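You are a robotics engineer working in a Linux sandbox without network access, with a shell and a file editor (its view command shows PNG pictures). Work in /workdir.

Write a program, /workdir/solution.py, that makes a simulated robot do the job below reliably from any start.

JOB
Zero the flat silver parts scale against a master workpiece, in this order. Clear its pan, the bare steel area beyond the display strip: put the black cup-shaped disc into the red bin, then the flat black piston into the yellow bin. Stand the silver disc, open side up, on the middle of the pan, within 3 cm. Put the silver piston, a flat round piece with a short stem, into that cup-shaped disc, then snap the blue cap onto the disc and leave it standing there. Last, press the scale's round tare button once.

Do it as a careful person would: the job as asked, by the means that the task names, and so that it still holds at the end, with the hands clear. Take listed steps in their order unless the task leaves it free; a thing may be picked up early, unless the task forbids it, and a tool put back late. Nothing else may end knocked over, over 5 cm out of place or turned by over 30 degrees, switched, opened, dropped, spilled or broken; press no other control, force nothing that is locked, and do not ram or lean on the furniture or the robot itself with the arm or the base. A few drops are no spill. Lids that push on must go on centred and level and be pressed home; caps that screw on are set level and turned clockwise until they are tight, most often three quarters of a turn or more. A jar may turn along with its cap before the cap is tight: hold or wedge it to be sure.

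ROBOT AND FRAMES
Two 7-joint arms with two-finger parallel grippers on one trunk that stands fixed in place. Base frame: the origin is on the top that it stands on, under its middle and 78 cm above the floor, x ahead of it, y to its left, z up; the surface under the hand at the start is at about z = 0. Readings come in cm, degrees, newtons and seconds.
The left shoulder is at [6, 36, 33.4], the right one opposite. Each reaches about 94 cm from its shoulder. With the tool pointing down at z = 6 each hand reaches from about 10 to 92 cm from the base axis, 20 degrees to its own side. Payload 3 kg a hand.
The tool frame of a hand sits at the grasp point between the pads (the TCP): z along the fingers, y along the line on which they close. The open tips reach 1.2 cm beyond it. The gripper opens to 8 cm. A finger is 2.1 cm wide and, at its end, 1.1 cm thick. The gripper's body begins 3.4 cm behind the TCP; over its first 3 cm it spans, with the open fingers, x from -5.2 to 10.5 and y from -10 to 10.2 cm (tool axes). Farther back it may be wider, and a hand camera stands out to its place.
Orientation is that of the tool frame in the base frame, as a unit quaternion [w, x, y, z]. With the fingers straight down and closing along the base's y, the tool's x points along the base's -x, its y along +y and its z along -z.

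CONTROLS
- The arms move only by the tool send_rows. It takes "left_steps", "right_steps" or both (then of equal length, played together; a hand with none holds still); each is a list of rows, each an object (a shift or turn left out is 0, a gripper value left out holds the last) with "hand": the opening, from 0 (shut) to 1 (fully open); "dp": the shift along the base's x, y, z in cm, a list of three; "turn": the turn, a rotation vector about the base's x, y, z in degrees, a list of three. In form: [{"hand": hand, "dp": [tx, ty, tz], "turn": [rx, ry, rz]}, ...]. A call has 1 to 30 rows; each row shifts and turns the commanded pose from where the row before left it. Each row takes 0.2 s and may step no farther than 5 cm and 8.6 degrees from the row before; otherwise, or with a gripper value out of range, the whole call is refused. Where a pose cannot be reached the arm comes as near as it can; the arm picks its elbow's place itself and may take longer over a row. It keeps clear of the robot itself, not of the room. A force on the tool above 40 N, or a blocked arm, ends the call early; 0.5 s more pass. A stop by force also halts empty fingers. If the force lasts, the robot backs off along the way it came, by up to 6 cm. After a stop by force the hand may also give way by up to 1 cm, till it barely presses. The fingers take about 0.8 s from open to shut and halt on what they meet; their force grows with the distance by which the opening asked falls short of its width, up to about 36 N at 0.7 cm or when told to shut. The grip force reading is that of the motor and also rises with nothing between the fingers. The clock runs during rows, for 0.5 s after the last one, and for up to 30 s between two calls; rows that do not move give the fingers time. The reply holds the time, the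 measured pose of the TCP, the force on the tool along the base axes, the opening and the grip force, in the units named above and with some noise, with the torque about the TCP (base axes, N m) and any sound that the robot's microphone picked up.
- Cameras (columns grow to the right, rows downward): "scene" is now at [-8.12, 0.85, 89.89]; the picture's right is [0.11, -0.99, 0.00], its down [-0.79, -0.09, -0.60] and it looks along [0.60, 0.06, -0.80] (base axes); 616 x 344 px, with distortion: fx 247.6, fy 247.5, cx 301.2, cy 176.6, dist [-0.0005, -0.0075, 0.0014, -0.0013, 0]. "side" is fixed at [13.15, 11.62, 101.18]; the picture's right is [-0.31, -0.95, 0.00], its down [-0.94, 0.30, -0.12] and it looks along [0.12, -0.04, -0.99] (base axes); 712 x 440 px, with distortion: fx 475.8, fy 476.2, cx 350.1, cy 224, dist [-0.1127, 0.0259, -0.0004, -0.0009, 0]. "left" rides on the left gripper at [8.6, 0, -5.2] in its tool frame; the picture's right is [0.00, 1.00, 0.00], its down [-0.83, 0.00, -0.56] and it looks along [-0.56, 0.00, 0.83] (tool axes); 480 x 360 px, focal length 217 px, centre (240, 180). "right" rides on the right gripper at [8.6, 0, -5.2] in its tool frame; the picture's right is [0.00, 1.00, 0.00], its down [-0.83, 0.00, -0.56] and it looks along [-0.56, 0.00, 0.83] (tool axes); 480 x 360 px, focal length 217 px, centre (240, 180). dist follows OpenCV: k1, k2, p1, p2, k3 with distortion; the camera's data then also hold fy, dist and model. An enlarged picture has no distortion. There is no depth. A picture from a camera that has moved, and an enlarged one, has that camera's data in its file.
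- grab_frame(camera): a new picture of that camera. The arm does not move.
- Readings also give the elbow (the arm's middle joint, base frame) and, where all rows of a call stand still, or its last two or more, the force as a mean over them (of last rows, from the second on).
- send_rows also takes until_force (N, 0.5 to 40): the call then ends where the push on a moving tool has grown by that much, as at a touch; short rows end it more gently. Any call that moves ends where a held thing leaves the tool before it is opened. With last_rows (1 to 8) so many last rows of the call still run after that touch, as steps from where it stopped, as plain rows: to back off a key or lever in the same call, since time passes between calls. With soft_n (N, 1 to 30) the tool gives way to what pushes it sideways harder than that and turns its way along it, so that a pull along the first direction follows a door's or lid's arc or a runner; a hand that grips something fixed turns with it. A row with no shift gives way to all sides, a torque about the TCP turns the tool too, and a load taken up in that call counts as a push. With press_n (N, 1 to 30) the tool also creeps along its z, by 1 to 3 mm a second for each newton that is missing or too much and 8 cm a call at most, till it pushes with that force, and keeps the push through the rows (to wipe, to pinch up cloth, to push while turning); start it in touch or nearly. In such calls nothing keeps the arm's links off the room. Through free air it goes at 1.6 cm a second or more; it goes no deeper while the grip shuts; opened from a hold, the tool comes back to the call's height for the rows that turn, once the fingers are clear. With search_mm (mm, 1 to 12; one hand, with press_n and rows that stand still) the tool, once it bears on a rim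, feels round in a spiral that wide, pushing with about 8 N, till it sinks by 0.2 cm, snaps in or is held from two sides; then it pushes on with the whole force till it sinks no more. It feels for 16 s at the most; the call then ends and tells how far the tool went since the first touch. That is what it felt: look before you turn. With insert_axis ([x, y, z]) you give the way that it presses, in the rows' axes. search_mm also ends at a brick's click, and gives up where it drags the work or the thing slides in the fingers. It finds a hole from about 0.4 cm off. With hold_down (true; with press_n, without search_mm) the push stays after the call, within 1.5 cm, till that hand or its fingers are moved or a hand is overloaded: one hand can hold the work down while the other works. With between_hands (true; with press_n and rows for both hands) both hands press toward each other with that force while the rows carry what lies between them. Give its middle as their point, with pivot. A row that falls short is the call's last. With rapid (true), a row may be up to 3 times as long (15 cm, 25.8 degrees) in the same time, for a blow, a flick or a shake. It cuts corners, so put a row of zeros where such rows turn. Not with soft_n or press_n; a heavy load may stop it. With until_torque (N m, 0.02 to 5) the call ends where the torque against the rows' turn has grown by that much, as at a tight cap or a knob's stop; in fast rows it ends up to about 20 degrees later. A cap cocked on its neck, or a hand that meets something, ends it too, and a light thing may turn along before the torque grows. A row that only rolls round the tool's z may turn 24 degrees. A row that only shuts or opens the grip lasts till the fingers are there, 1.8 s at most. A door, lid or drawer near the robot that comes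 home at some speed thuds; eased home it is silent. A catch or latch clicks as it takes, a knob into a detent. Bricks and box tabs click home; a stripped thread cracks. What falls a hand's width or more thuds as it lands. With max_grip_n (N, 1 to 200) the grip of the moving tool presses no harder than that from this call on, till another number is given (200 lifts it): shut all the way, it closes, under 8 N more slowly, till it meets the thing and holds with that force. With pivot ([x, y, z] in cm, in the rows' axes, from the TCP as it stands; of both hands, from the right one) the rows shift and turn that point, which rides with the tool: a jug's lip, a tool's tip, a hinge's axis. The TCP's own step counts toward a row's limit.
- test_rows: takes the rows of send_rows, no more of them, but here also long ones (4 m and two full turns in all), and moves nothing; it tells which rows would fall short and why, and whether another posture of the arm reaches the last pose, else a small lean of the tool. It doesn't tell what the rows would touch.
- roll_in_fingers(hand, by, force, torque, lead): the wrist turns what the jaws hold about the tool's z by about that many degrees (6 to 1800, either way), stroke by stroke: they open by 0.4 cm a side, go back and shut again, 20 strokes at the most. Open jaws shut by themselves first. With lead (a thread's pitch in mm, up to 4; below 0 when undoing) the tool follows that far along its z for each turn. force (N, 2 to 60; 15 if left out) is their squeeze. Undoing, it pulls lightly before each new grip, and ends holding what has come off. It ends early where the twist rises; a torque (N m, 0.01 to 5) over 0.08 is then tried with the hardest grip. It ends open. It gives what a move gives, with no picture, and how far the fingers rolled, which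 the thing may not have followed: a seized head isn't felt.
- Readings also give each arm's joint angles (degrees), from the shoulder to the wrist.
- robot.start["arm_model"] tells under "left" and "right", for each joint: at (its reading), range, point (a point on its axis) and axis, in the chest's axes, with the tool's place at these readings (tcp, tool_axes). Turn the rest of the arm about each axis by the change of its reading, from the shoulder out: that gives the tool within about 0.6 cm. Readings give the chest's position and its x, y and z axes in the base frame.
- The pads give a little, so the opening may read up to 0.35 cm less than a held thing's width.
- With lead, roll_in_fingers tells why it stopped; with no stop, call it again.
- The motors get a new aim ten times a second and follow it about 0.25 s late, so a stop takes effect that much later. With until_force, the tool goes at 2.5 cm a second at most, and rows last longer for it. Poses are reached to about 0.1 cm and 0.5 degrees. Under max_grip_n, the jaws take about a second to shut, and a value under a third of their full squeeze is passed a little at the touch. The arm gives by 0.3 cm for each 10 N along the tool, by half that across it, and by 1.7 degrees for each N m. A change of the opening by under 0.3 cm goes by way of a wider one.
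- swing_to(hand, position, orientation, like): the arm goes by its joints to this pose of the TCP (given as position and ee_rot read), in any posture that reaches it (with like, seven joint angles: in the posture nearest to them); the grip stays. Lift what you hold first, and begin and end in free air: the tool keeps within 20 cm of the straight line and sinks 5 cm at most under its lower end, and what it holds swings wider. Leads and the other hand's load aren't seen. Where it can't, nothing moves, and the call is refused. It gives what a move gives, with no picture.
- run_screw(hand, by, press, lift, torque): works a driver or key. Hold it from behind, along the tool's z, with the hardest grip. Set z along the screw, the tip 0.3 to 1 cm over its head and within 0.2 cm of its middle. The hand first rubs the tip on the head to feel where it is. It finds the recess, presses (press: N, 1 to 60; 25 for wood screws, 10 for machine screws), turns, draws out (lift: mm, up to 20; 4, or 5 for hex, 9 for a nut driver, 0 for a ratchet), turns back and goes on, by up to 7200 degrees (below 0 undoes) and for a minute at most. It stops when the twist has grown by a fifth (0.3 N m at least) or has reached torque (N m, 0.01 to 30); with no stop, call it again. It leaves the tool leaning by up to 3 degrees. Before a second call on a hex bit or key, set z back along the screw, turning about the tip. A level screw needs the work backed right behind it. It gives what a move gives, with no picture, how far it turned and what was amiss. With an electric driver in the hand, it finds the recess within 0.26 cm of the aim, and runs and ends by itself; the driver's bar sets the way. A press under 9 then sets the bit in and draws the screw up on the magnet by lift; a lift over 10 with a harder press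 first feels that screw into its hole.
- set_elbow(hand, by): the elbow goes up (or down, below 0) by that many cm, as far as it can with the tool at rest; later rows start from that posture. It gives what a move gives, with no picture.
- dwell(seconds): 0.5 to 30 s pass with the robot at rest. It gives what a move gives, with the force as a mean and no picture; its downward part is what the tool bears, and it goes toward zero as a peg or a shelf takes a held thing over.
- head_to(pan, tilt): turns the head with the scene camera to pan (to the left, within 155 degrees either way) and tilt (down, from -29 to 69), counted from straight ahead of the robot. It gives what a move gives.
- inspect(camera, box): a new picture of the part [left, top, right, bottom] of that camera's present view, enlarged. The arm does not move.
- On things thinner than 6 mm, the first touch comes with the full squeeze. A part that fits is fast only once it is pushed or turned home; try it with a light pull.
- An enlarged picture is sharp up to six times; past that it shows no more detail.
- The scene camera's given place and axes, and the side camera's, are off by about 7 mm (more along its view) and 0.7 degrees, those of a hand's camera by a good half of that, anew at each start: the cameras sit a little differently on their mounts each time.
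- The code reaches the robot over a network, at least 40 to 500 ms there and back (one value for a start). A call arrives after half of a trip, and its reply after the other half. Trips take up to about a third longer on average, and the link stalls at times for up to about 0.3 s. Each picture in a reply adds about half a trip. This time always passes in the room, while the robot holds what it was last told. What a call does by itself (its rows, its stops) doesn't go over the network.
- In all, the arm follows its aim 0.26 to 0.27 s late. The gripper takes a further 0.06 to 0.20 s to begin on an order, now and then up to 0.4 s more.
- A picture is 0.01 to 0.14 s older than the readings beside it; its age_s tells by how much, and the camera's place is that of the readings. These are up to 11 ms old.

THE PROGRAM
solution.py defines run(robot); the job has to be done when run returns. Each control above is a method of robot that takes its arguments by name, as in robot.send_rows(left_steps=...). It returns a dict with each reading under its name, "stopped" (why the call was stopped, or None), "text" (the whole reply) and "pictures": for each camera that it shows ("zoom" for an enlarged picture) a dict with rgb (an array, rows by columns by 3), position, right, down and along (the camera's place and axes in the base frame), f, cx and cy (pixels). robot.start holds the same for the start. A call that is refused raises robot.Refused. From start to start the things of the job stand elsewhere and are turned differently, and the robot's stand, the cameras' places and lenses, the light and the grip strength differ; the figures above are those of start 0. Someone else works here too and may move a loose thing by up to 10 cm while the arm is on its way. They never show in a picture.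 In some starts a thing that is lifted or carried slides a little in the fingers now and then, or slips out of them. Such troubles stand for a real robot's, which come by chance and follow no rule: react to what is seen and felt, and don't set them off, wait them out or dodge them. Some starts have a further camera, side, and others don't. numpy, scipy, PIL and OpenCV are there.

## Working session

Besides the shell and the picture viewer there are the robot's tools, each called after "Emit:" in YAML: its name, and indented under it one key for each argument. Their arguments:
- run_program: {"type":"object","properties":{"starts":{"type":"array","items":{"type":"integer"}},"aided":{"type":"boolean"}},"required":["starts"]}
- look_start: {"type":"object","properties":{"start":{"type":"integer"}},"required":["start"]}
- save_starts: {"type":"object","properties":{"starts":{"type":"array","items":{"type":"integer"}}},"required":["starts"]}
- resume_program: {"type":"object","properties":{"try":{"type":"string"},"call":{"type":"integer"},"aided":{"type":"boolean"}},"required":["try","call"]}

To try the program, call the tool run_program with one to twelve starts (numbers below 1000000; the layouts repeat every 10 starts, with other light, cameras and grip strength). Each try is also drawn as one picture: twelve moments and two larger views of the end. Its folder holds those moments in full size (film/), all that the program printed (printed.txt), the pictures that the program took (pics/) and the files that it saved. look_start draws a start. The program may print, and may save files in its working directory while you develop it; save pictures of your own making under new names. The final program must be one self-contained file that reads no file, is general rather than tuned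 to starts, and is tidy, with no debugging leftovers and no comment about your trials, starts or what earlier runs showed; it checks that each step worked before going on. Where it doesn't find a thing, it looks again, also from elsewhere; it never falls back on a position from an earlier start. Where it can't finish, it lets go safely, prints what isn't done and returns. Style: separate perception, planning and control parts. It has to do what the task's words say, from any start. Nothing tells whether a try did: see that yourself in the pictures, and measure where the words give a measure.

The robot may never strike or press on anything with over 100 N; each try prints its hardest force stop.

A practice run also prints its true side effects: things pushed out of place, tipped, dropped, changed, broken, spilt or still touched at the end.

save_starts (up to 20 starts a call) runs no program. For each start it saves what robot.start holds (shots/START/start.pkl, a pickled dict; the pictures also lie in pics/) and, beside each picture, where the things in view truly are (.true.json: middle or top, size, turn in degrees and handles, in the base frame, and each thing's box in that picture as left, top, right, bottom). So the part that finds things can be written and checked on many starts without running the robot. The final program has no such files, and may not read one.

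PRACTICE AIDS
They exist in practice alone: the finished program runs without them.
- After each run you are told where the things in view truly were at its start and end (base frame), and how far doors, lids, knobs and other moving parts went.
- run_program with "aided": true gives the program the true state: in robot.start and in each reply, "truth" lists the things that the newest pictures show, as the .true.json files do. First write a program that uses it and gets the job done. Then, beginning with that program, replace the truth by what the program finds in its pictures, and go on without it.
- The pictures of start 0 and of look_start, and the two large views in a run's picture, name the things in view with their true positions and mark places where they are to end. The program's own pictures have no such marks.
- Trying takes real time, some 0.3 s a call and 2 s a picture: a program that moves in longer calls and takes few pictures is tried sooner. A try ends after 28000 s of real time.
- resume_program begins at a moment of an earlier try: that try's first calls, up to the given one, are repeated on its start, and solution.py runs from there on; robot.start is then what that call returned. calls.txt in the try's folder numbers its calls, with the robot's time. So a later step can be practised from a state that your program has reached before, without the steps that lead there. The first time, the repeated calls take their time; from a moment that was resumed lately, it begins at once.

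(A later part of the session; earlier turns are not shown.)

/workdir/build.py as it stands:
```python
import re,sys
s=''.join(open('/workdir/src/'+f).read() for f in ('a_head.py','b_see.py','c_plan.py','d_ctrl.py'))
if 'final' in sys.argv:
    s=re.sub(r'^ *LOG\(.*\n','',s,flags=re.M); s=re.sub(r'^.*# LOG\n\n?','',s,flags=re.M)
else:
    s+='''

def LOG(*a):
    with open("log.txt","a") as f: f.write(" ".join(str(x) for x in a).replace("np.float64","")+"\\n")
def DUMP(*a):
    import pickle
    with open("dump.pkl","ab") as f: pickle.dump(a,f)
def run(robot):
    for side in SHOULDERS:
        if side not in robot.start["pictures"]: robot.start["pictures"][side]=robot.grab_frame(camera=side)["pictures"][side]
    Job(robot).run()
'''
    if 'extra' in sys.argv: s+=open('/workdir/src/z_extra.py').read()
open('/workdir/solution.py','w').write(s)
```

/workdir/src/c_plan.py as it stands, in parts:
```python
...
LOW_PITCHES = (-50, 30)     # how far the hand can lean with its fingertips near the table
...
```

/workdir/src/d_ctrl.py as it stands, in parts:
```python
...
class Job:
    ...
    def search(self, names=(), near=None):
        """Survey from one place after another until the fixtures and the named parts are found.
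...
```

Emit:
run_program:
  starts: [75,76,77,78,79,80,81,82,83,84,85,86]

```text
start 75: the program ran to its end; ended at 371 s after 202 calls; force stops 0; side effects: none; picture: runs/045_start75/film.png
truly, at the start (base frame, cm): disc middle [31.8, -8.2, 2.9], turned 38.0 degrees; rejects bin middle [29.0, 24.2, 2.5], turned -152.0 degrees; piston middle [26.2, 0.4, 2.6], turned -75.0 degrees; pistons bin middle [37.3, -34.8, 2.5], turned -7.0 degrees; disc middle [13.9, 10.1, 1.3], turned 53.0 degrees; parts scale pan top [28.3, -2.8, 1.8], turned -90.0 degrees; piston middle [39.3, 8.5, 0.8], turned 19.0 degrees; parts scale tare button middle [20.3, -8.0, 1.9], slid to -0.0 (shut 0.0, open 0.2); disc middle [51.4, 11.1, 16.1], turned 0.0 degrees; pallet plate middle [54.5, 4.8, 13.0], turned 0.0 degrees; emergency stop middle [44.0, 39.9, 8.1], slid to 0.0 (shut 0.0, open 0.8); conveyor stop button middle [38.2, 39.9, 6.0], slid to -0.0 (shut 0.0, open 0.4); conveyor start button middle [38.2, 43.8, 6.0], slid to -0.0 (shut 0.0, open 0.4); belt speed dial middle [39.1, 48.5, 6.4], turned to 0.0 degrees (shut -45.0, open 45.0); main switch middle [44.6, 55.3, 6.4], turned to 90.0 degrees (shut 0.0, open 90.0); cap middle [37.0, -14.9, 0.4], turned 0.0 degrees
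truly, at the end (base frame, cm): disc middle [29.2, 24.5, 1.4], turned 88.0 degrees; rejects bin middle [29.0, 24.2, 2.5], turned -152.0 degrees; piston middle [39.4, -34.6, 1.1], turned -95.0 degrees; pistons bin middle [37.3, -34.8, 2.5], turned -7.0 degrees; disc middle [28.3, -2.9, 3.1], turned 48.0 degrees; parts scale pan top [28.3, -2.8, 1.8], turned -90.0 degrees; piston middle [28.3, -2.9, 3.1], turned 18.0 degrees; parts scale tare button middle [20.3, -8.0, 1.9], slid to -0.0 (shut 0.0, open 0.2); pallet gate middle [42.1, 65.0, 13.5], slid to 0.0 (shut 0.0, open 2.4); press lever middle [38.5, 90.5, 32.0], turned to -0.0 degrees (shut 0.0, open 90.0); destination switch middle [39.3, 55.3, 6.4], turned to -45.0 degrees (shut -45.0, open 45.0); belt speed dial middle [39.1, 48.5, 6.4], turned to 0.0 degrees (shut -45.0, open 45.0); main switch middle [44.6, 55.3, 6.4], turned to 90.0 degrees (shut 0.0, open 90.0); conveyor start button middle [38.2, 43.8, 6.0], slid to -0.0 (shut 0.0, open 0.4); emergency stop middle [44.0, 39.9, 8.1], slid to 0.0 (shut 0.0, open 0.8); conveyor stop button middle [38.2, 39.9, 6.0], slid to -0.0 (shut 0.0, open 0.4)
truly, parts that move: parts scale tare button slides from 0 (shut) to 2 (open) mm: -0 at the start, -0 to -0 on the way, -0 at the end; emergency stop slides from 0 (shut) to 8 (open) mm: 0 at the start, 0 to 0 on the way, 0 at the end; conveyor stop button slides from 0 (shut) to 4 (open) mm: -0 at the start, -0 to -0 on the way, -0 at the end; conveyor start button slides from 0 (shut) to 4 (open) mm: -0 at the start, -0 to -0 on the way, -0 at the end; belt speed dial turns from -45 (shut) to 45 (open) degrees: 0 at the start, 0 to 0 on the way, 0 at the end; main switch turns from 0 (shut) to 90 (open) degrees: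 90 at the start, 90 to 90 on the way, 90 at the end; pallet gate slides from 0 (shut) to 24 (open) mm: 0 at the start, 0 to 0 on the way, 0 at the end; destination switch turns from -45 (shut) to 45 (open) degrees: -45 at the start, -45 to -45 on the way, -45 at the end
Done.

start 76: the program ran to its end; ended at 310 s after 179 calls; force stops 0; side effects: none; picture: runs/045_start76/film.png
truly, at the start (base frame, cm): disc middle [26.9, 1.2, 2.9], turned -35.0 degrees; rejects bin middle [38.2, 29.2, 2.5], turned -23.0 degrees; piston middle [35.4, 6.0, 2.6], turned 106.0 degrees; pistons bin middle [41.5, -18.4, 2.5], turned 107.0 degrees; disc middle [19.7, 17.7, 1.3], turned -88.0 degrees; parts scale pan top [31.8, 6.1, 1.8], turned -90.0 degrees; piston middle [40.5, 10.0, 0.8], turned 0.0 degrees; parts scale tare button middle [23.8, 0.9, 1.9], slid to -0.0 (shut 0.0, open 0.2); disc middle [46.4, 16.1, 16.1], turned 0.0 degrees; emergency stop middle [39.0, 44.9, 8.1], slid to 0.0 (shut 0.0, open 0.8); pallet plate middle [49.5, 9.8, 13.0], turned 0.0 degrees; conveyor stop button middle [33.2, 44.9, 6.0], slid to -0.0 (shut 0.0, open 0.4); conveyor start button middle [33.2, 48.8, 6.0], slid to -0.0 (shut 0.0, open 0.4); belt speed dial middle [34.1, 53.5, 6.4], turned to 0.0 degrees (shut -45.0, open 45.0); main switch middle [39.6, 60.3, 6.4], turned to 90.0 degrees (shut 0.0, open 90.0); destination switch middle [34.3, 60.3, 6.4], turned to -45.0 degrees (shut -45.0, open 45.0)
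truly, at the end (base frame, cm): disc middle [38.7, 29.0, 1.4], turned -115.0 degrees; rejects bin middle [38.2, 29.2, 2.5], turned -23.0 degrees; piston middle [41.3, -18.8, 1.1], turned 123.0 degrees; pistons bin middle [41.5, -18.4, 2.5], turned 107.0 degrees; disc middle [31.9, 5.6, 3.1], turned -78.0 degrees; parts scale pan top [31.8, 6.1, 1.8], turned -90.0 degrees; piston middle [32.0, 5.6, 3.1], turned 12.0 degrees; parts scale tare button middle [23.8, 0.9, 1.9], slid to -0.0 (shut 0.0, open 0.2); pallet gate middle [37.1, 70.0, 13.5], slid to 0.0 (shut 0.0, open 2.4); destination switch middle [34.3, 60.3, 6.4], turned to -45.0 degrees (shut -45.0, open 45.0); belt speed dial middle [34.1, 53.5, 6.4], turned to 0.0 degrees (shut -45.0, open 45.0); main switch middle [39.6, 60.3, 6.4], turned to 90.0 degrees (shut 0.0, open 90.0); emergency stop middle [39.0, 44.9, 8.1], slid to 0.0 (shut 0.0, open 0.8); conveyor start button middle [33.2, 48.8, 6.0], slid to -0.0 (shut 0.0, open 0.4); conveyor stop button middle [33.2, 44.9, 6.0], slid to -0.0 (shut 0.0, open 0.4); press lever middle [33.5, 95.5, 32.0], turned to -0.0 degrees (shut 0.0, open 90.0)
truly, parts that move: parts scale tare button slides from 0 (shut) to 2 (open) mm: -0 at the start, -0 to -0 on the way, -0 at the end; emergency stop slides from 0 (shut) to 8 (open) mm: 0 at the start, 0 to 0 on the way, 0 at the end; conveyor stop button slides from 0 (shut) to 4 (open) mm: -0 at the start, -0 to -0 on the way, -0 at the end; conveyor start button slides from 0 (shut) to 4 (open) mm: -0 at the start, -0 to -0 on the way, -0 at the end; belt speed dial turns from -45 (shut) to 45 (open) degrees: 0 at the start, 0 to 0 on the way, 0 at the end; main switch turns from 0 (shut) to 90 (open) degrees: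 90 at the start, 90 to 90 on the way, 90 at the end; destination switch turns from -45 (shut) to 45 (open) degrees: -45 at the start, -45 to -45 on the way, -45 at the end; pallet gate slides from 0 (shut) to 24 (open) mm: 0 at the start, 0 to 0 on the way, 0 at the end
Setback: the black piston slipped out of the fingers.
Done.

start 77: the program ran to its end; ended at 322 s after 183 calls; force stops 0; side effects: none; picture: runs/045_start77/film.png
truly, at the start (base frame, cm): disc middle [40.8, 1.3, 2.9], turned -11.0 degrees; rejects bin middle [38.3, 28.0, 2.5], turned 21.0 degrees; piston middle [37.0, 6.8, 2.6], turned -168.0 degrees; pistons bin middle [47.9, -24.4, 2.5], turned 166.0 degrees; disc middle [34.9, 14.4, 1.3], turned 76.0 degrees; parts scale pan top [36.7, 1.1, 1.8], turned -90.0 degrees; piston middle [47.3, 9.6, 0.8], turned 2.0 degrees; parts scale tare button middle [28.7, -4.1, 1.9], slid to -0.0 (shut 0.0, open 0.2); emergency stop middle [49.0, 39.9, 8.1], slid to 0.0 (shut 0.0, open 0.8); disc middle [56.4, 11.1, 16.1], turned 0.0 degrees; conveyor stop button middle [43.2, 39.9, 6.0], slid to -0.0 (shut 0.0, open 0.4); pallet plate middle [59.5, 4.8, 13.0], turned 0.0 degrees; conveyor start button middle [43.2, 43.8, 6.0], slid to -0.0 (shut 0.0, open 0.4); belt speed dial middle [44.1, 48.5, 6.4], turned to 0.0 degrees (shut -45.0, open 45.0); destination switch middle [44.3, 55.3, 6.4], turned to -45.0 degrees (shut -45.0, open 45.0); main switch middle [49.6, 55.3, 6.4], turned to 90.0 degrees (shut 0.0, open 90.0)
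truly, at the end (base frame, cm): disc middle [38.4, 27.9, 1.4], turned 10.0 degrees; rejects bin middle [38.3, 28.0, 2.5], turned 21.0 degrees; piston middle [47.8, -24.2, 1.1], turned -170.0 degrees; pistons bin middle [47.9, -24.4, 2.5], turned 166.0 degrees; disc middle [36.5, 0.8, 3.1], turned 75.0 degrees; parts scale pan top [36.7, 1.1, 1.8], turned -90.0 degrees; piston middle [36.5, 0.9, 3.1], turned 2.0 degrees; parts scale tare button middle [28.7, -4.1, 1.9], slid to -0.0 (shut 0.0, open 0.2); pallet gate middle [47.1, 65.0, 13.5], slid to 0.0 (shut 0.0, open 2.4); destination switch middle [44.3, 55.3, 6.4], turned to -45.0 degrees (shut -45.0, open 45.0); belt speed dial middle [44.1, 48.5, 6.4], turned to 0.0 degrees (shut -45.0, open 45.0); main switch middle [49.6, 55.3, 6.4], turned to 90.0 degrees (shut 0.0, open 90.0); conveyor start button middle [43.2, 43.8, 6.0], slid to -0.0 (shut 0.0, open 0.4); emergency stop middle [49.0, 39.9, 8.1], slid to 0.0 (shut 0.0, open 0.8); conveyor stop button middle [43.2, 39.9, 6.0], slid to -0.0 (shut 0.0, open 0.4); disc tray middle [26.5, 55.0, 0.8], turned 0.0 degrees
truly, parts that move: parts scale tare button slides from 0 (shut) to 2 (open) mm: -0 at the start, -0 to -0 on the way, -0 at the end; emergency stop slides from 0 (shut) to 8 (open) mm: 0 at the start, 0 to 0 on the way, 0 at the end; conveyor stop button slides from 0 (shut) to 4 (open) mm: -0 at the start, -0 to -0 on the way, -0 at the end; conveyor start button slides from 0 (shut) to 4 (open) mm: -0 at the start, -0 to -0 on the way, -0 at the end; belt speed dial turns from -45 (shut) to 45 (open) degrees: 0 at the start, 0 to 0 on the way, 0 at the end; destination switch turns from -45 (shut) to 45 (open) degrees: -45 at the start, -45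 to -45 on the way, -45 at the end; main switch turns from 0 (shut) to 90 (open) degrees: 90 at the start, 90 to 90 on the way, 90 at the end; pallet gate slides from 0 (shut) to 24 (open) mm: 0 at the start, 0 to 0 on the way, 0 at the end
Done.

start 78: the program ran to its end; ended at 490 s after 300 calls; force stops 0; side effects: none; picture: runs/045_start78/film.png
truly, at the start (base frame, cm): disc middle [22.1, -13.1, 2.9], turned 97.0 degrees; rejects bin middle [23.7, 18.7, 2.5], turned -157.0 degrees; piston middle [23.3, -4.4, 2.6], turned 0.0 degrees; pistons bin middle [27.2, -35.9, 2.5], turned -140.0 degrees; disc middle [14.9, 6.4, 1.3], turned 97.0 degrees; parts scale pan top [23.3, -7.9, 1.8], turned -90.0 degrees; piston middle [39.8, 0.6, 0.8], turned 28.0 degrees; parts scale tare button middle [15.3, -13.1, 1.9], slid to -0.0 (shut 0.0, open 0.2); disc middle [46.4, 11.1, 16.1], turned 0.0 degrees; pallet plate middle [49.5, 4.8, 13.0], turned 0.0 degrees; cap middle [32.0, -20.0, 0.4], turned 0.0 degrees; emergency stop middle [39.0, 39.9, 8.1], slid to 0.0 (shut 0.0, open 0.8); conveyor stop button middle [33.2, 39.9, 6.0], slid to -0.0 (shut 0.0, open 0.4)
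truly, at the end (base frame, cm): disc middle [23.9, 19.2, 1.4], turned 145.0 degrees; rejects bin middle [23.7, 18.7, 2.5], turned -157.0 degrees; piston middle [29.1, -34.4, 1.1], turned -10.0 degrees; pistons bin middle [27.2, -35.9, 2.5], turned -140.0 degrees; disc middle [23.5, -7.3, 3.1], turned 90.0 degrees; parts scale pan top [23.3, -7.9, 1.8], turned -90.0 degrees; piston middle [23.5, -7.4, 3.1], turned 1.0 degrees; parts scale tare button middle [15.3, -13.1, 1.9], slid to -0.0 (shut 0.0, open 0.2); pallet gate middle [37.1, 65.0, 13.5], slid to 0.0 (shut 0.0, open 2.4); destination switch middle [34.3, 55.3, 6.4], turned to -45.0 degrees (shut -45.0, open 45.0); main switch middle [39.6, 55.3, 6.4], turned to 90.0 degrees (shut 0.0, open 90.0); belt speed dial middle [34.1, 48.5, 6.4], turned to 0.0 degrees (shut -45.0, open 45.0); emergency stop middle [39.0, 39.9, 8.1], slid to 0.0 (shut 0.0, open 0.8); conveyor start button middle [33.2, 43.8, 6.0], slid to -0.0 (shut 0.0, open 0.4); conveyor stop button middle [33.2, 39.9, 6.0], slid to -0.0 (shut 0.0, open 0.4)
truly, parts that move: parts scale tare button slides from 0 (shut) to 2 (open) mm: -0 at the start, -0 to -0 on the way, -0 at the end; emergency stop slides from 0 (shut) to 8 (open) mm: 0 at the start, 0 to 0 on the way, 0 at the end; conveyor stop button slides from 0 (shut) to 4 (open) mm: -0 at the start, -0 to -0 on the way, -0 at the end; pallet gate slides from 0 (shut) to 24 (open) mm: 0 at the start, 0 to 0 on the way, 0 at the end; destination switch turns from -45 (shut) to 45 (open) degrees: -45 at the start, -45 to -45 on the way, -45 at the end; main switch turns from 0 (shut) to 90 (open) degrees: 90 at the start, 90 to 90 on the way, 90 at the end; belt speed dial turns from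 -45 (shut) to 45 (open) degrees: 0 at the start, 0 to 0 on the way, 0 at the end; conveyor start button slides from 0 (shut) to 4 (open) mm: -0 at the start, -0 to -0 on the way, -0 at the end
Setback: the black disc was no longer under the fingers.
Setback: the silver piston slipped out of the fingers.
Done.

start 79: the program ran to its end; ended at 382 s after 207 calls; force stops 0; side effects: none; picture: runs/045_start79/film.png
truly, at the start (base frame, cm): disc middle [30.7, -10.6, 2.9], turned 72.0 degrees; rejects bin middle [32.4, 23.5, 2.5], turned 101.0 degrees; piston middle [29.7, -3.0, 2.6], turned 47.0 degrees; pistons bin middle [37.8, -38.9, 2.5], turned -180.0 degrees; disc middle [29.2, 9.7, 1.3], turned -141.0 degrees; parts scale pan top [28.3, -7.9, 1.8], turned -90.0 degrees; piston middle [44.6, 0.3, 0.8], turned -21.0 degrees; parts scale tare button middle [20.3, -13.1, 1.9], slid to -0.0 (shut 0.0, open 0.2); disc middle [51.4, 6.1, 16.1], turned 0.0 degrees; pallet plate middle [54.5, -0.2, 13.0], turned 0.0 degrees; emergency stop middle [44.0, 34.9, 8.1], slid to 0.0 (shut 0.0, open 0.8); cap middle [37.0, -19.9, 0.4], turned 0.0 degrees; conveyor stop button middle [38.2, 34.9, 6.0], slid to -0.0 (shut 0.0, open 0.4); conveyor start button middle [38.2, 38.8, 6.0], slid to -0.0 (shut 0.0, open 0.4); belt speed dial middle [39.1, 43.5, 6.4], turned to 0.0 degrees (shut -45.0, open 45.0)
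truly, at the end (base frame, cm): disc middle [31.8, 23.5, 1.4], turned 52.0 degrees; rejects bin middle [32.4, 23.5, 2.5], turned 101.0 degrees; piston middle [40.9, -39.0, 1.1], turned 6.0 degrees; pistons bin middle [37.8, -38.9, 2.5], turned -180.0 degrees; disc middle [28.8, -7.8, 3.1], turned -144.0 degrees; parts scale pan top [28.3, -7.9, 1.8], turned -90.0 degrees; piston middle [28.8, -7.8, 3.1], turned -62.0 degrees; parts scale tare button middle [20.3, -13.1, 1.9], slid to -0.0 (shut 0.0, open 0.2); pallet gate middle [42.1, 60.0, 13.5], slid to 0.0 (shut 0.0, open 2.4); press lever middle [38.5, 85.5, 32.0], turned to -0.0 degrees (shut 0.0, open 90.0); destination switch middle [39.3, 50.3, 6.4], turned to -45.0 degrees (shut -45.0, open 45.0); main switch middle [44.6, 50.3, 6.4], turned to 90.0 degrees (shut 0.0, open 90.0); belt speed dial middle [39.1, 43.5, 6.4], turned to 0.0 degrees (shut -45.0, open 45.0); press ram middle [35.0, 90.0, 19.5], slid to 0.0 (shut 0.0, open 6.6); conveyor start button middle [38.2, 38.8, 6.0], slid to -0.0 (shut 0.0, open 0.4); emergency stop middle [44.0, 34.9, 8.1], slid to 0.0 (shut 0.0, open 0.8)
truly, parts that move: parts scale tare button slides from 0 (shut) to 2 (open) mm: -0 at the start, -0 to -0 on the way, -0 at the end; emergency stop slides from 0 (shut) to 8 (open) mm: 0 at the start, 0 to 0 on the way, 0 at the end; conveyor stop button slides from 0 (shut) to 4 (open) mm: -0 at the start, -0 to -0 on the way, -0 at the end; conveyor start button slides from 0 (shut) to 4 (open) mm: -0 at the start, -0 to -0 on the way, -0 at the end; belt speed dial turns from -45 (shut) to 45 (open) degrees: 0 at the start, 0 to 0 on the way, 0 at the end; pallet gate slides from 0 (shut) to 24 (open) mm: 0 at the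 start, 0 to 0 on the way, 0 at the end; destination switch turns from -45 (shut) to 45 (open) degrees: -45 at the start, -45 to -45 on the way, -45 at the end; main switch turns from 0 (shut) to 90 (open) degrees: 90 at the start, 90 to 90 on the way, 90 at the end
Done.

start 80: the program ran to its end; ended at 290 s after 173 calls; force stops 0; side effects: none; picture: runs/045_start80/film.png
truly, at the start (base frame, cm): disc middle [30.8, 6.7, 2.9], turned -151.0 degrees; rejects bin middle [39.5, 31.0, 2.5], turned -84.0 degrees; piston middle [36.3, 13.3, 2.6], turned -117.0 degrees; pistons bin middle [49.5, -13.6, 2.5], turned 88.0 degrees; disc middle [25.3, 22.3, 1.3], turned 169.0 degrees; parts scale pan top [33.3, 10.2, 1.8], turned -90.0 degrees; piston middle [48.0, 10.4, 0.8], turned -123.0 degrees; parts scale tare button middle [25.3, 5.0, 1.9], slid to -0.0 (shut 0.0, open 0.2); emergency stop middle [49.0, 44.9, 8.1], slid to 0.0 (shut 0.0, open 0.8); pallet plate middle [59.5, 9.8, 13.0], turned 0.0 degrees; conveyor stop button middle [43.2, 44.9, 6.0], slid to -0.0 (shut 0.0, open 0.4); disc middle [56.4, 16.1, 16.1], turned 0.0 degrees; conveyor start button middle [43.2, 48.8, 6.0], slid to -0.0 (shut 0.0, open 0.4); belt speed dial middle [44.1, 53.5, 6.4], turned to 0.0 degrees (shut -45.0, open 45.0); main switch middle [49.6, 60.3, 6.4], turned to 90.0 degrees (shut 0.0, open 90.0); destination switch middle [44.3, 60.3, 6.4], turned to -45.0 degrees (shut -45.0, open 45.0)
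truly, at the end (base frame, cm): disc middle [40.0, 30.8, 1.4], turned 179.0 degrees; rejects bin middle [39.5, 31.0, 2.5], turned -84.0 degrees; piston middle [49.8, -14.2, 1.1], turned -146.0 degrees; pistons bin middle [49.5, -13.6, 2.5], turned 88.0 degrees; disc middle [33.6, 10.6, 3.1], turned 173.0 degrees; parts scale pan top [33.3, 10.2, 1.8], turned -90.0 degrees; piston middle [33.6, 10.6, 3.1], turned -123.0 degrees; parts scale tare button middle [25.3, 5.0, 1.9], slid to -0.0 (shut 0.0, open 0.2); pallet gate middle [47.1, 70.0, 13.5], slid to 0.0 (shut 0.0, open 2.4); belt speed dial middle [44.1, 53.5, 6.4], turned to 0.0 degrees (shut -45.0, open 45.0); destination switch middle [44.3, 60.3, 6.4], turned to -45.0 degrees (shut -45.0, open 45.0); conveyor start button middle [43.2, 48.8, 6.0], slid to -0.0 (shut 0.0, open 0.4); main switch middle [49.6, 60.3, 6.4], turned to 90.0 degrees (shut 0.0, open 90.0); emergency stop middle [49.0, 44.9, 8.1], slid to 0.0 (shut 0.0, open 0.8); conveyor stop button middle [43.2, 44.9, 6.0], slid to -0.0 (shut 0.0, open 0.4); disc tray middle [26.5, 60.0, 0.8], turned 0.0 degrees
truly, parts that move: parts scale tare button slides from 0 (shut) to 2 (open) mm: -0 at the start, -0 to -0 on the way, -0 at the end; emergency stop slides from 0 (shut) to 8 (open) mm: 0 at the start, 0 to 0 on the way, 0 at the end; conveyor stop button slides from 0 (shut) to 4 (open) mm: -0 at the start, -0 to -0 on the way, -0 at the end; conveyor start button slides from 0 (shut) to 4 (open) mm: -0 at the start, -0 to -0 on the way, -0 at the end; belt speed dial turns from -45 (shut) to 45 (open) degrees: 0 at the start, 0 to 0 on the way, 0 at the end; main switch turns from 0 (shut) to 90 (open) degrees: 90 at the start, 90 to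 90 on the way, 90 at the end; destination switch turns from -45 (shut) to 45 (open) degrees: -45 at the start, -45 to -45 on the way, -45 at the end; pallet gate slides from 0 (shut) to 24 (open) mm: 0 at the start, 0 to 0 on the way, 0 at the end
Done.

start 81: the program ran to its end; ended at 354 s after 204 calls; force stops 0; side effects: none; picture: runs/045_start81/film.png
truly, at the start (base frame, cm): disc middle [26.0, -6.3, 2.9], turned 133.0 degrees; rejects bin middle [30.3, 30.7, 2.5], turned 11.0 degrees; piston middle [30.8, 4.4, 2.6], turned 67.0 degrees; pistons bin middle [35.9, -24.0, 2.5], turned -4.0 degrees; disc middle [24.5, 16.5, 1.3], turned -167.0 degrees; parts scale pan top [28.3, -0.5, 1.8], turned -90.0 degrees; piston middle [39.4, 4.1, 0.8], turned -43.0 degrees; parts scale tare button middle [20.3, -5.7, 1.9], slid to -0.0 (shut 0.0, open 0.2); disc middle [51.4, 16.1, 16.1], turned 0.0 degrees; emergency stop middle [44.0, 44.9, 8.1], slid to 0.0 (shut 0.0, open 0.8); pallet plate middle [54.5, 9.8, 13.0], turned 0.0 degrees; conveyor stop button middle [38.2, 44.9, 6.0], slid to -0.0 (shut 0.0, open 0.4); conveyor start button middle [38.2, 48.8, 6.0], slid to -0.0 (shut 0.0, open 0.4); belt speed dial middle [39.1, 53.5, 6.4], turned to 0.0 degrees (shut -45.0, open 45.0); main switch middle [44.6, 60.3, 6.4], turned to 90.0 degrees (shut 0.0, open 90.0); destination switch middle [39.3, 60.3, 6.4], turned to -45.0 degrees (shut -45.0, open 45.0)
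truly, at the end (base frame, cm): disc middle [30.6, 30.8, 1.4], turned 154.0 degrees; rejects bin middle [30.3, 30.7, 2.5], turned 12.0 degrees; piston middle [36.0, -24.3, 1.1], turned 71.0 degrees; pistons bin middle [35.9, -24.0, 2.5], turned -4.0 degrees; disc middle [28.8, 0.0, 3.1], turned -172.0 degrees; parts scale pan top [28.3, -0.5, 1.8], turned -90.0 degrees; piston middle [28.8, 0.0, 3.1], turned -52.0 degrees; parts scale tare button middle [20.3, -5.7, 1.9], slid to -0.0 (shut 0.0, open 0.2); pallet gate middle [42.1, 70.0, 13.5], slid to 0.0 (shut 0.0, open 2.4); belt speed dial middle [39.1, 53.5, 6.4], turned to 0.0 degrees (shut -45.0, open 45.0); destination switch middle [39.3, 60.3, 6.4], turned to -45.0 degrees (shut -45.0, open 45.0); conveyor start button middle [38.2, 48.8, 6.0], slid to -0.0 (shut 0.0, open 0.4); main switch middle [44.6, 60.3, 6.4], turned to 90.0 degrees (shut 0.0, open 90.0); emergency stop middle [44.0, 44.9, 8.1], slid to 0.0 (shut 0.0, open 0.8); conveyor stop button middle [38.2, 44.9, 6.0], slid to -0.0 (shut 0.0, open 0.4); press lever middle [38.5, 95.5, 32.0], turned to -0.0 degrees (shut 0.0, open 90.0)
truly, parts that move: parts scale tare button slides from 0 (shut) to 2 (open) mm: -0 at the start, -0 to -0 on the way, -0 at the end; emergency stop slides from 0 (shut) to 8 (open) mm: 0 at the start, 0 to 0 on the way, 0 at the end; conveyor stop button slides from 0 (shut) to 4 (open) mm: -0 at the start, -0 to -0 on the way, -0 at the end; conveyor start button slides from 0 (shut) to 4 (open) mm: -0 at the start, -0 to -0 on the way, -0 at the end; belt speed dial turns from -45 (shut) to 45 (open) degrees: 0 at the start, 0 to 0 on the way, 0 at the end; main switch turns from 0 (shut) to 90 (open) degrees: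 90 at the start, 90 to 90 on the way, 90 at the end; destination switch turns from -45 (shut) to 45 (open) degrees: -45 at the start, -45 to -45 on the way, -45 at the end; pallet gate slides from 0 (shut) to 24 (open) mm: 0 at the start, 0 to 0 on the way, 0 at the end
Done.

start 82: the program ran to its end; ended at 352 s after 200 calls; force stops 0; side effects: none; picture: runs/045_start82/film.png
truly, at the start (base frame, cm): disc middle [26.4, -9.1, 2.9], turned 82.0 degrees; rejects bin middle [28.5, 18.9, 2.5], turned -75.0 degrees; piston middle [24.3, -2.6, 2.6], turned -93.0 degrees; pistons bin middle [39.5, -29.2, 2.5], turned 172.0 degrees; disc middle [15.5, 9.5, 1.3], turned 166.0 degrees; parts scale pan top [23.3, -4.8, 1.8], turned -90.0 degrees; piston middle [35.5, -1.4, 0.8], turned -10.0 degrees; parts scale tare button middle [15.3, -10.0, 1.9], slid to -0.0 (shut 0.0, open 0.2); disc middle [46.4, 11.1, 16.1], turned 0.0 degrees; pallet plate middle [49.5, 4.8, 13.0], turned 0.0 degrees; cap middle [32.0, -16.8, 0.4], turned 0.0 degrees; emergency stop middle [39.0, 39.9, 8.1], slid to 0.0 (shut 0.0, open 0.8); parts scale middle [21.5, -4.8, 0.9], turned -90.0 degrees
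truly, at the end (base frame, cm): disc middle [28.9, 18.8, 1.4], turned 52.0 degrees; rejects bin middle [28.5, 18.9, 2.5], turned -75.0 degrees; piston middle [42.1, -28.7, 1.1], turned -104.0 degrees; pistons bin middle [39.5, -29.2, 2.5], turned 172.0 degrees; disc middle [23.6, -5.0, 3.1], turned 162.0 degrees; parts scale pan top [23.3, -4.8, 1.8], turned -90.0 degrees; piston middle [23.6, -5.0, 3.1], turned 40.0 degrees; parts scale tare button middle [15.3, -10.0, 1.9], slid to -0.0 (shut 0.0, open 0.2); pallet gate middle [37.1, 65.0, 13.5], slid to 0.0 (shut 0.0, open 2.4); destination switch middle [34.3, 55.3, 6.4], turned to -45.0 degrees (shut -45.0, open 45.0); main switch middle [39.6, 55.3, 6.4], turned to 90.0 degrees (shut 0.0, open 90.0); belt speed dial middle [34.1, 48.5, 6.4], turned to 0.0 degrees (shut -45.0, open 45.0); emergency stop middle [39.0, 39.9, 8.1], slid to 0.0 (shut 0.0, open 0.8); conveyor start button middle [33.2, 43.8, 6.0], slid to -0.0 (shut 0.0, open 0.4); conveyor stop button middle [33.2, 39.9, 6.0], slid to -0.0 (shut 0.0, open 0.4); measure button middle [23.6, 76.0, 2.7], slid to -0.0 (shut 0.0, open 0.4)
truly, parts that move: parts scale tare button slides from 0 (shut) to 2 (open) mm: -0 at the start, -0 to -0 on the way, -0 at the end; emergency stop slides from 0 (shut) to 8 (open) mm: 0 at the start, 0 to 0 on the way, 0 at the end; pallet gate slides from 0 (shut) to 24 (open) mm: 0 at the start, 0 to 0 on the way, 0 at the end; destination switch turns from -45 (shut) to 45 (open) degrees: -45 at the start, -45 to -45 on the way, -45 at the end; main switch turns from 0 (shut) to 90 (open) degrees: 90 at the start, 90 to 90 on the way, 90 at the end; belt speed dial turns from -45 (shut) to 45 (open) degrees: 0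 at the start, 0 to 0 on the way, 0 at the end; conveyor start button slides from 0 (shut) to 4 (open) mm: -0 at the start, -0 to -0 on the way, -0 at the end; conveyor stop button slides from 0 (shut) to 4 (open) mm: -0 at the start, -0 to -0 on the way, -0 at the end
Done.

start 83: the program ran to its end; ended at 285 s after 174 calls; force stops 0; side effects: none; picture: runs/045_start83/film.png
truly, at the start (base frame, cm): disc middle [25.1, 2.6, 2.9], turned -81.0 degrees; rejects bin middle [26.4, 27.0, 2.5], turned -171.0 degrees; piston middle [23.5, 10.1, 2.6], turned 99.0 degrees; pistons bin middle [40.6, -28.5, 2.5], turned 78.0 degrees; disc middle [17.5, 17.0, 1.3], turned 0.0 degrees; parts scale pan top [20.8, 6.1, 1.8], turned -90.0 degrees; piston middle [36.9, 4.2, 0.8], turned -70.0 degrees; parts scale tare button middle [12.8, 0.9, 1.9], slid to -0.0 (shut 0.0, open 0.2); emergency stop middle [39.0, 44.9, 8.1], slid to 0.0 (shut 0.0, open 0.8); pallet plate middle [49.5, 9.8, 13.0], turned 0.0 degrees; disc middle [46.4, 16.1, 16.1], turned 0.0 degrees; conveyor stop button middle [33.2, 44.9, 6.0], slid to -0.0 (shut 0.0, open 0.4); conveyor start button middle [33.2, 48.8, 6.0], slid to -0.0 (shut 0.0, open 0.4); belt speed dial middle [34.1, 53.5, 6.4], turned to 0.0 degrees (shut -45.0, open 45.0); main switch middle [39.6, 60.3, 6.4], turned to 90.0 degrees (shut 0.0, open 90.0); destination switch middle [34.3, 60.3, 6.4], turned to -45.0 degrees (shut -45.0, open 45.0)
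truly, at the end (base frame, cm): disc middle [26.7, 26.9, 1.4], turned -56.0 degrees; rejects bin middle [26.4, 27.0, 2.5], turned -171.0 degrees; piston middle [41.1, -29.2, 1.1], turned 40.0 degrees; pistons bin middle [40.6, -28.5, 2.5], turned 78.0 degrees; disc middle [20.5, 6.6, 3.1], turned -1.0 degrees; parts scale pan top [20.8, 6.1, 1.8], turned -90.0 degrees; piston middle [20.4, 6.6, 3.1], turned -61.0 degrees; parts scale tare button middle [12.8, 0.9, 1.9], slid to -0.0 (shut 0.0, open 0.2); pallet gate middle [37.1, 70.0, 13.5], slid to 0.0 (shut 0.0, open 2.4); destination switch middle [34.3, 60.3, 6.4], turned to -45.0 degrees (shut -45.0, open 45.0); belt speed dial middle [34.1, 53.5, 6.4], turned to 0.0 degrees (shut -45.0, open 45.0); main switch middle [39.6, 60.3, 6.4], turned to 90.0 degrees (shut 0.0, open 90.0); emergency stop middle [39.0, 44.9, 8.1], slid to 0.0 (shut 0.0, open 0.8); conveyor start button middle [33.2, 48.8, 6.0], slid to -0.0 (shut 0.0, open 0.4); conveyor stop button middle [33.2, 44.9, 6.0], slid to -0.0 (shut 0.0, open 0.4)
truly, parts that move: parts scale tare button slides from 0 (shut) to 2 (open) mm: -0 at the start, -0 to -0 on the way, -0 at the end; emergency stop slides from 0 (shut) to 8 (open) mm: 0 at the start, 0 to 0 on the way, 0 at the end; conveyor stop button slides from 0 (shut) to 4 (open) mm: -0 at the start, -0 to -0 on the way, -0 at the end; conveyor start button slides from 0 (shut) to 4 (open) mm: -0 at the start, -0 to -0 on the way, -0 at the end; belt speed dial turns from -45 (shut) to 45 (open) degrees: 0 at the start, 0 to 0 on the way, 0 at the end; main switch turns from 0 (shut) to 90 (open) degrees: 90 at the start, 90 to 90 on the way, 90 at the end; destination switch turns from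 -45 (shut) to 45 (open) degrees: -45 at the start, -45 to -45 on the way, -45 at the end; pallet gate slides from 0 (shut) to 24 (open) mm: 0 at the start, 0 to 0 on the way, 0 at the end
Done.

start 84: the program ran to its end; ended at 337 s after 176 calls; force stops 0; side effects: none; picture: runs/045_start84/film.png
truly, at the start (base frame, cm): disc middle [21.8, 0.5, 2.9], turned -160.0 degrees; rejects bin middle [32.3, 23.0, 2.5], turned -165.0 degrees; piston middle [18.1, 7.2, 2.6], turned 32.0 degrees; pistons bin middle [38.4, -29.0, 2.5], turned -23.0 degrees; disc middle [16.5, 18.2, 1.3], turned -55.0 degrees; parts scale pan top [23.3, 5.5, 1.8], turned -90.0 degrees; piston middle [35.9, 7.1, 0.8], turned -166.0 degrees; parts scale tare button middle [15.3, 0.3, 1.9], slid to -0.0 (shut 0.0, open 0.2); disc middle [46.4, 11.1, 16.1], turned 0.0 degrees; pallet plate middle [49.5, 4.8, 13.0], turned 0.0 degrees; emergency stop middle [39.0, 39.9, 8.1], slid to 0.0 (shut 0.0, open 0.8); conveyor stop button middle [33.2, 39.9, 6.0], slid to -0.0 (shut 0.0, open 0.4); conveyor start button middle [33.2, 43.8, 6.0], slid to -0.0 (shut 0.0, open 0.4); belt speed dial middle [34.1, 48.5, 6.4], turned to 0.0 degrees (shut -45.0, open 45.0); main switch middle [39.6, 55.3, 6.4], turned to 90.0 degrees (shut 0.0, open 90.0); destination switch middle [34.3, 55.3, 6.4], turned to -45.0 degrees (shut -45.0, open 45.0)
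truly, at the end (base frame, cm): disc middle [32.5, 22.5, 1.4], turned -149.0 degrees; rejects bin middle [32.3, 23.0, 2.5], turned -165.0 degrees; piston middle [38.3, -28.9, 1.1], turned 9.0 degrees; pistons bin middle [38.4, -29.0, 2.5], turned -23.0 degrees; disc middle [22.9, 5.9, 3.1], turned -60.0 degrees; parts scale pan top [23.3, 5.5, 1.8], turned -90.0 degrees; piston middle [22.9, 5.9, 3.1], turned -156.0 degrees; parts scale tare button middle [15.3, 0.3, 1.9], slid to -0.0 (shut 0.0, open 0.2); pallet gate middle [37.1, 65.0, 13.5], slid to 0.0 (shut 0.0, open 2.4); destination switch middle [34.3, 55.3, 6.4], turned to -45.0 degrees (shut -45.0, open 45.0); main switch middle [39.6, 55.3, 6.4], turned to 90.0 degrees (shut 0.0, open 90.0); belt speed dial middle [34.1, 48.5, 6.4], turned to 0.0 degrees (shut -45.0, open 45.0); emergency stop middle [39.0, 39.9, 8.1], slid to 0.0 (shut 0.0, open 0.8); conveyor start button middle [33.2, 43.8, 6.0], slid to -0.0 (shut 0.0, open 0.4); conveyor stop button middle [33.2, 39.9, 6.0], slid to -0.0 (shut 0.0, open 0.4)
truly, parts that move: parts scale tare button slides from 0 (shut) to 2 (open) mm: -0 at the start, -0 to -0 on the way, -0 at the end; emergency stop slides from 0 (shut) to 8 (open) mm: 0 at the start, 0 to 0 on the way, 0 at the end; conveyor stop button slides from 0 (shut) to 4 (open) mm: -0 at the start, -0 to -0 on the way, -0 at the end; conveyor start button slides from 0 (shut) to 4 (open) mm: -0 at the start, -0 to -0 on the way, -0 at the end; belt speed dial turns from -45 (shut) to 45 (open) degrees: 0 at the start, 0 to 0 on the way, 0 at the end; main switch turns from 0 (shut) to 90 (open) degrees: 90 at the start, 90 to 90 on the way, 90 at the end; destination switch turns from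 -45 (shut) to 45 (open) degrees: -45 at the start, -45 to -45 on the way, -45 at the end; pallet gate slides from 0 (shut) to 24 (open) mm: 0 at the start, 0 to 0 on the way, 0 at the end
Done.

start 85: the program ran to its end; ended at 454 s after 207 calls; force stops 0; side effects: none; picture: runs/045_start85/film.png
truly, at the start (base frame, cm): disc middle [31.8, -8.2, 2.9], turned 38.0 degrees; rejects bin middle [29.0, 24.2, 2.5], turned -152.0 degrees; piston middle [26.2, 0.4, 2.6], turned -75.0 degrees; pistons bin middle [37.3, -34.8, 2.5], turned -7.0 degrees; disc middle [13.9, 10.1, 1.3], turned 53.0 degrees; parts scale pan top [28.3, -2.8, 1.8], turned -90.0 degrees; piston middle [39.3, 8.5, 0.8], turned 19.0 degrees; parts scale tare button middle [20.3, -8.0, 1.9], slid to -0.0 (shut 0.0, open 0.2); disc middle [51.4, 11.1, 16.1], turned 0.0 degrees; pallet plate middle [54.5, 4.8, 13.0], turned 0.0 degrees; cap middle [37.0, -14.9, 0.4], turned 0.0 degrees; emergency stop middle [44.0, 39.9, 8.1], slid to 0.0 (shut 0.0, open 0.8); conveyor stop button middle [38.2, 39.9, 6.0], slid to -0.0 (shut 0.0, open 0.4); conveyor start button middle [38.2, 43.8, 6.0], slid to -0.0 (shut 0.0, open 0.4); parts scale middle [26.5, -2.8, 0.9], turned -90.0 degrees; belt speed dial middle [39.1, 48.5, 6.4], turned to 0.0 degrees (shut -45.0, open 45.0)
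truly, at the end (base frame, cm): disc middle [29.3, 23.6, 1.4], turned 107.0 degrees; rejects bin middle [29.0, 24.2, 2.5], turned -152.0 degrees; piston middle [36.7, -33.9, 1.1], turned -85.0 degrees; pistons bin middle [37.3, -34.8, 2.5], turned -7.0 degrees; disc middle [28.8, -3.3, 3.1], turned 48.0 degrees; parts scale pan top [28.3, -2.8, 1.8], turned -90.0 degrees; piston middle [28.8, -3.3, 3.1], turned 18.0 degrees; parts scale tare button middle [20.3, -8.0, 1.9], slid to -0.0 (shut 0.0, open 0.2); pallet gate middle [42.1, 65.0, 13.5], slid to 0.0 (shut 0.0, open 2.4); press lever middle [38.5, 90.5, 32.0], turned to -0.0 degrees (shut 0.0, open 90.0); destination switch middle [39.3, 55.3, 6.4], turned to -45.0 degrees (shut -45.0, open 45.0); belt speed dial middle [39.1, 48.5, 6.4], turned to 0.0 degrees (shut -45.0, open 45.0); main switch middle [44.6, 55.3, 6.4], turned to 90.0 degrees (shut 0.0, open 90.0); conveyor start button middle [38.2, 43.8, 6.0], slid to -0.0 (shut 0.0, open 0.4); emergency stop middle [44.0, 39.9, 8.1], slid to 0.0 (shut 0.0, open 0.8); conveyor stop button middle [38.2, 39.9, 6.0], slid to -0.0 (shut 0.0, open 0.4)
truly, parts that move: parts scale tare button slides from 0 (shut) to 2 (open) mm: -0 at the start, -0 to -0 on the way, -0 at the end; emergency stop slides from 0 (shut) to 8 (open) mm: 0 at the start, 0 to 0 on the way, 0 at the end; conveyor stop button slides from 0 (shut) to 4 (open) mm: -0 at the start, -0 to -0 on the way, -0 at the end; conveyor start button slides from 0 (shut) to 4 (open) mm: -0 at the start, -0 to -0 on the way, -0 at the end; belt speed dial turns from -45 (shut) to 45 (open) degrees: 0 at the start, 0 to 0 on the way, 0 at the end; pallet gate slides from 0 (shut) to 24 (open) mm: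 0 at the start, 0 to 0 on the way, 0 at the end; destination switch turns from -45 (shut) to 45 (open) degrees: -45 at the start, -45 to -45 on the way, -45 at the end; main switch turns from 0 (shut) to 90 (open) degrees: 90 at the start, 90 to 90 on the way, 90 at the end
Done.

start 86: the program ran to its end; ended at 299 s after 173 calls; force stops 0; side effects: none; picture: runs/045_start86/film.png
truly, at the start (base frame, cm): disc middle [26.9, 1.2, 2.9], turned -35.0 degrees; rejects bin middle [38.2, 29.2, 2.5], turned -23.0 degrees; piston middle [35.4, 6.0, 2.6], turned 106.0 degrees; pistons bin middle [41.5, -18.4, 2.5], turned 107.0 degrees; disc middle [19.7, 17.7, 1.3], turned -88.0 degrees; parts scale pan top [31.8, 6.1, 1.8], turned -90.0 degrees; piston middle [40.5, 10.0, 0.8], turned 0.0 degrees; parts scale tare button middle [23.8, 0.9, 1.9], slid to -0.0 (shut 0.0, open 0.2); disc middle [46.4, 16.1, 16.1], turned 0.0 degrees; pallet plate middle [49.5, 9.8, 13.0], turned 0.0 degrees; emergency stop middle [39.0, 44.9, 8.1], slid to 0.0 (shut 0.0, open 0.8); conveyor stop button middle [33.2, 44.9, 6.0], slid to -0.0 (shut 0.0, open 0.4); cap middle [40.5, -6.0, 0.4], turned 0.0 degrees; conveyor start button middle [33.2, 48.8, 6.0], slid to -0.0 (shut 0.0, open 0.4); belt speed dial middle [34.1, 53.5, 6.4], turned to 0.0 degrees (shut -45.0, open 45.0); main switch middle [39.6, 60.3, 6.4], turned to 90.0 degrees (shut 0.0, open 90.0)
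truly, at the end (base frame, cm): disc middle [36.6, 29.8, 1.4], turned -116.0 degrees; rejects bin middle [38.2, 29.2, 2.5], turned -23.0 degrees; piston middle [40.8, -18.6, 1.1], turned 107.0 degrees; pistons bin middle [41.5, -18.4, 2.5], turned 107.0 degrees; disc middle [31.9, 5.7, 3.1], turned -121.0 degrees; parts scale pan top [31.8, 6.1, 1.8], turned -90.0 degrees; piston middle [32.0, 5.7, 3.1], turned 2.0 degrees; parts scale tare button middle [23.7, 0.9, 1.9], slid to -0.0 (shut 0.0, open 0.2); pallet gate middle [37.1, 70.0, 13.5], slid to 0.0 (shut 0.0, open 2.4); destination switch middle [34.3, 60.3, 6.4], turned to -45.0 degrees (shut -45.0, open 45.0); belt speed dial middle [34.1, 53.5, 6.4], turned to 0.0 degrees (shut -45.0, open 45.0); main switch middle [39.6, 60.3, 6.4], turned to 90.0 degrees (shut 0.0, open 90.0); emergency stop middle [39.0, 44.9, 8.1], slid to 0.0 (shut 0.0, open 0.8); conveyor start button middle [33.2, 48.8, 6.0], slid to -0.0 (shut 0.0, open 0.4); conveyor stop button middle [33.2, 44.9, 6.0], slid to -0.0 (shut 0.0, open 0.4); press lever middle [33.5, 95.5, 32.0], turned to -0.0 degrees (shut 0.0, open 90.0)
truly, parts that move: parts scale tare button slides from 0 (shut) to 2 (open) mm: -0 at the start, -0 to -0 on the way, -0 at the end; emergency stop slides from 0 (shut) to 8 (open) mm: 0 at the start, 0 to 0 on the way, 0 at the end; conveyor stop button slides from 0 (shut) to 4 (open) mm: -0 at the start, -0 to -0 on the way, -0 at the end; conveyor start button slides from 0 (shut) to 4 (open) mm: -0 at the start, -0 to -0 on the way, -0 at the end; belt speed dial turns from -45 (shut) to 45 (open) degrees: 0 at the start, 0 to 0 on the way, 0 at the end; main switch turns from 0 (shut) to 90 (open) degrees: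 90 at the start, 90 to 90 on the way, 90 at the end; pallet gate slides from 0 (shut) to 24 (open) mm: 0 at the start, 0 to 0 on the way, 0 at the end; destination switch turns from -45 (shut) to 45 (open) degrees: -45 at the start, -45 to -45 on the way, -45 at the end
Done.
```

```bash
cd /workdir; mkdir -p dev/src_045; cp src/*.py dev/src_045/
grep -h "^tare\|^pressed\|^poked\|^TEXT\|^no way\|^UNWIND\|^gone" runs/045_*/log.txt | cut -c1-170 | sed 's/the push on the tool//'
```

```text
pressed 16 [-0.01  0.01  0.01] [-0.8, -0.8, 1.3] ['heard: snap']
tare None ['heard: click'] [0.02 0.02 0.39]
TEXT stopped in row 13 (right hand): the held thing left the tool; the commanded pose is now the measured one [] [ 41.24 -18.67   5.93] 0.0
pressed 16 [0.01 0.12 0.  ] [-1.6, 0.6, 1.7] ['heard: snap']
tare None ['heard: click'] [-0.05  0.03  0.39]
pressed 16 [-0.02  0.06 -0.01] [-0.7, -0.2, 1.8] ['heard: snap']
tare None ['heard: click'] [0.03 0.01 0.47]
no way Pose(point=array([23.26, -4.24,  3.87]), yaw=(-70.10567624325253), pitch=(0.08073152039105079)) Pose(point=array([ 27.32547935, -35.49768736,   9.27030971]), yaw=(
no way Pose(point=array([23.26, -4.24,  3.87]), yaw=(-70.10567624325253), pitch=(0.08073152039105079)) Pose(point=array([ 27.31815892, -35.50641151,   9.27030971]), yaw=(
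TEXT stopped in row 8 (left hand): the held thing left the tool; the commanded pose is now the measured one [] [37.24  0.6   9.22] 0.0
poked 1.41 [0.4, 0.8, -0.4]
pressed 16 [-0.05 -0.02  0.01] [-0.1, -0.2, 0.1] ['heard: snap']
tare None ['heard: click'] [-0.11 -0.12  0.41]
pressed 16 [0.01 0.07 0.05] [-1.0, 0.3, 2.3] ['heard: snap']
tare None ['heard: click'] [-0.01 -0.06  0.44]
pressed 16 [0.04 0.04 0.  ] [-1.1, -0.5, 1.8] ['heard: snap']
tare None ['heard: click'] [0.03 0.02 0.43]
pressed 16 [0.06 0.02 0.01] [-0.7, 0.0, 1.9] ['heard: snap']
tare None ['heard: click'] [ 0.06 -0.04  0.43]
pressed 16 [-0.02 -0.02 -0.02] [-0.9, -0.2, 1.6] ['heard: snap']
tare None ['heard: click'] [ 0.08 -0.03  0.44]
pressed 16 [ 0.05  0.04 -0.01] [-0.7, -0.8, 1.1] ['heard: snap']
tare None ['heard: click'] [ 0.13 -0.06  0.43]
pressed 16 [ 0.07  0.05 -0.01] [0.2, 0.0, 1.5] ['heard: snap']
tare None ['heard: click'] [-0.05  0.    0.32]
pressed 16 [0.06 0.08 0.01] [-0.2, 0.3, 3.4] ['heard: snap']
tare None ['heard: click'] [-0.05 -0.12  0.47]
pressed 16 [0.02 0.02 0.  ] [0.4, -0.5, 1.4] ['heard: snap']
tare None ['heard: click'] [-0.04  0.08  0.39]
```

```bash
cd /workdir; python build.py final; cp solution.py /tmp/final.py; python build.py; wc -l /tmp/final.py; python -m pyflakes /tmp/final.py 2>&1 | head; awk 'length>120 {print FNR": "length": "$0}' /tmp/final.py | cut -c1-175; grep -n "LOG\|DUMP" /tmp/final.py
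```

```text
1848 /tmp/final.py
python3.13: No module named pyflakes
833: 124:         solids += [(Place(foot[0], foot[1], 0), (0, 0, 0), (0, 0, foot[2] + SHAPES[name].height), SHAPES[name].radius + 0.2)
934: 125:     options = [(cost + 0.01 * abs(heading - yaw) + 0.15 * abs(lean), load.pose_for(foot, heading, load.upright_pitch + lean))
942: 124:     """Which hand takes a part, in which pose, how far opened, with what margin round obstacles, and how it will hold it."""
987: 125:         for yaw, pitch in itertools.product(along if abs(axis[2]) < 0.99 else headings(side, place), range(*LOW_PITCHES, 5)):
1024: 124:         if all(strain(side, pose) < 2 + strain(side, way[-1]) and obstacles.gaps(pose, points).min() > 0.2 for pose in way):
1046: 127:     options = [(0.03 * abs(heading - yaw) + 0.1 * abs(pitch) + 0.3 * more, Pose(point, heading, pitch).backed(distance + more))
1061: 123:         return room + 3 * SHAPES[name].radius - 2 * effort - 100 * (covered or name in world.tipped or world.in_bins(foot))
1066: 123:     poses = [plan_look(side, world, top + turned(middle + turn) @ [abs(aside), aside, 0], middle + turn, opening, distance)
1067: 131:              for turn, distance, aside in ((0, 17, 0), (-85, 10, 2), (-85, 5, 0), (0, 9, -3), (85, 10, -2), (85, 5, 0), (0, 5, 0))]
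1108: 122:         for lift in (Pose.backed_to, Pose.raised_to) if max(abs(start.pitch), abs(goal.pitch)) > 2 else (Pose.raised_to,):
1166: 124:         return Pose(self.point, middle + (yaw - middle + 180) % 360 - 180, np.degrees(np.arctan2(-axes[2, 0], -axes[2, 2])))
1335: 141:         options = [(0.1 * abs(pitch + 15) + 0.02 * abs(yaw) + 0.2 * abs(dx) + 0.2 * abs(dy), Pose(np.array([x + dx, y + dy, z]), yaw, pitch))
1337: 122:         _, pose = best_stance(self.arm.side, Obstacles(self.world), tool_points(self.arm.side, 8), options, approach=(0,))
1547: 125:         seen = fit_round(arm.view(picture, with_load=False), shape, foot, axis, slack=1.4, depth=1.2, tilts=[arm.axes[:, 1]])
1657: 128:         if (name not in world.parts or world.bins[colour].covers(world.parts[name], BIN_HALF)) and self.is_in_bin(name, colour):
```

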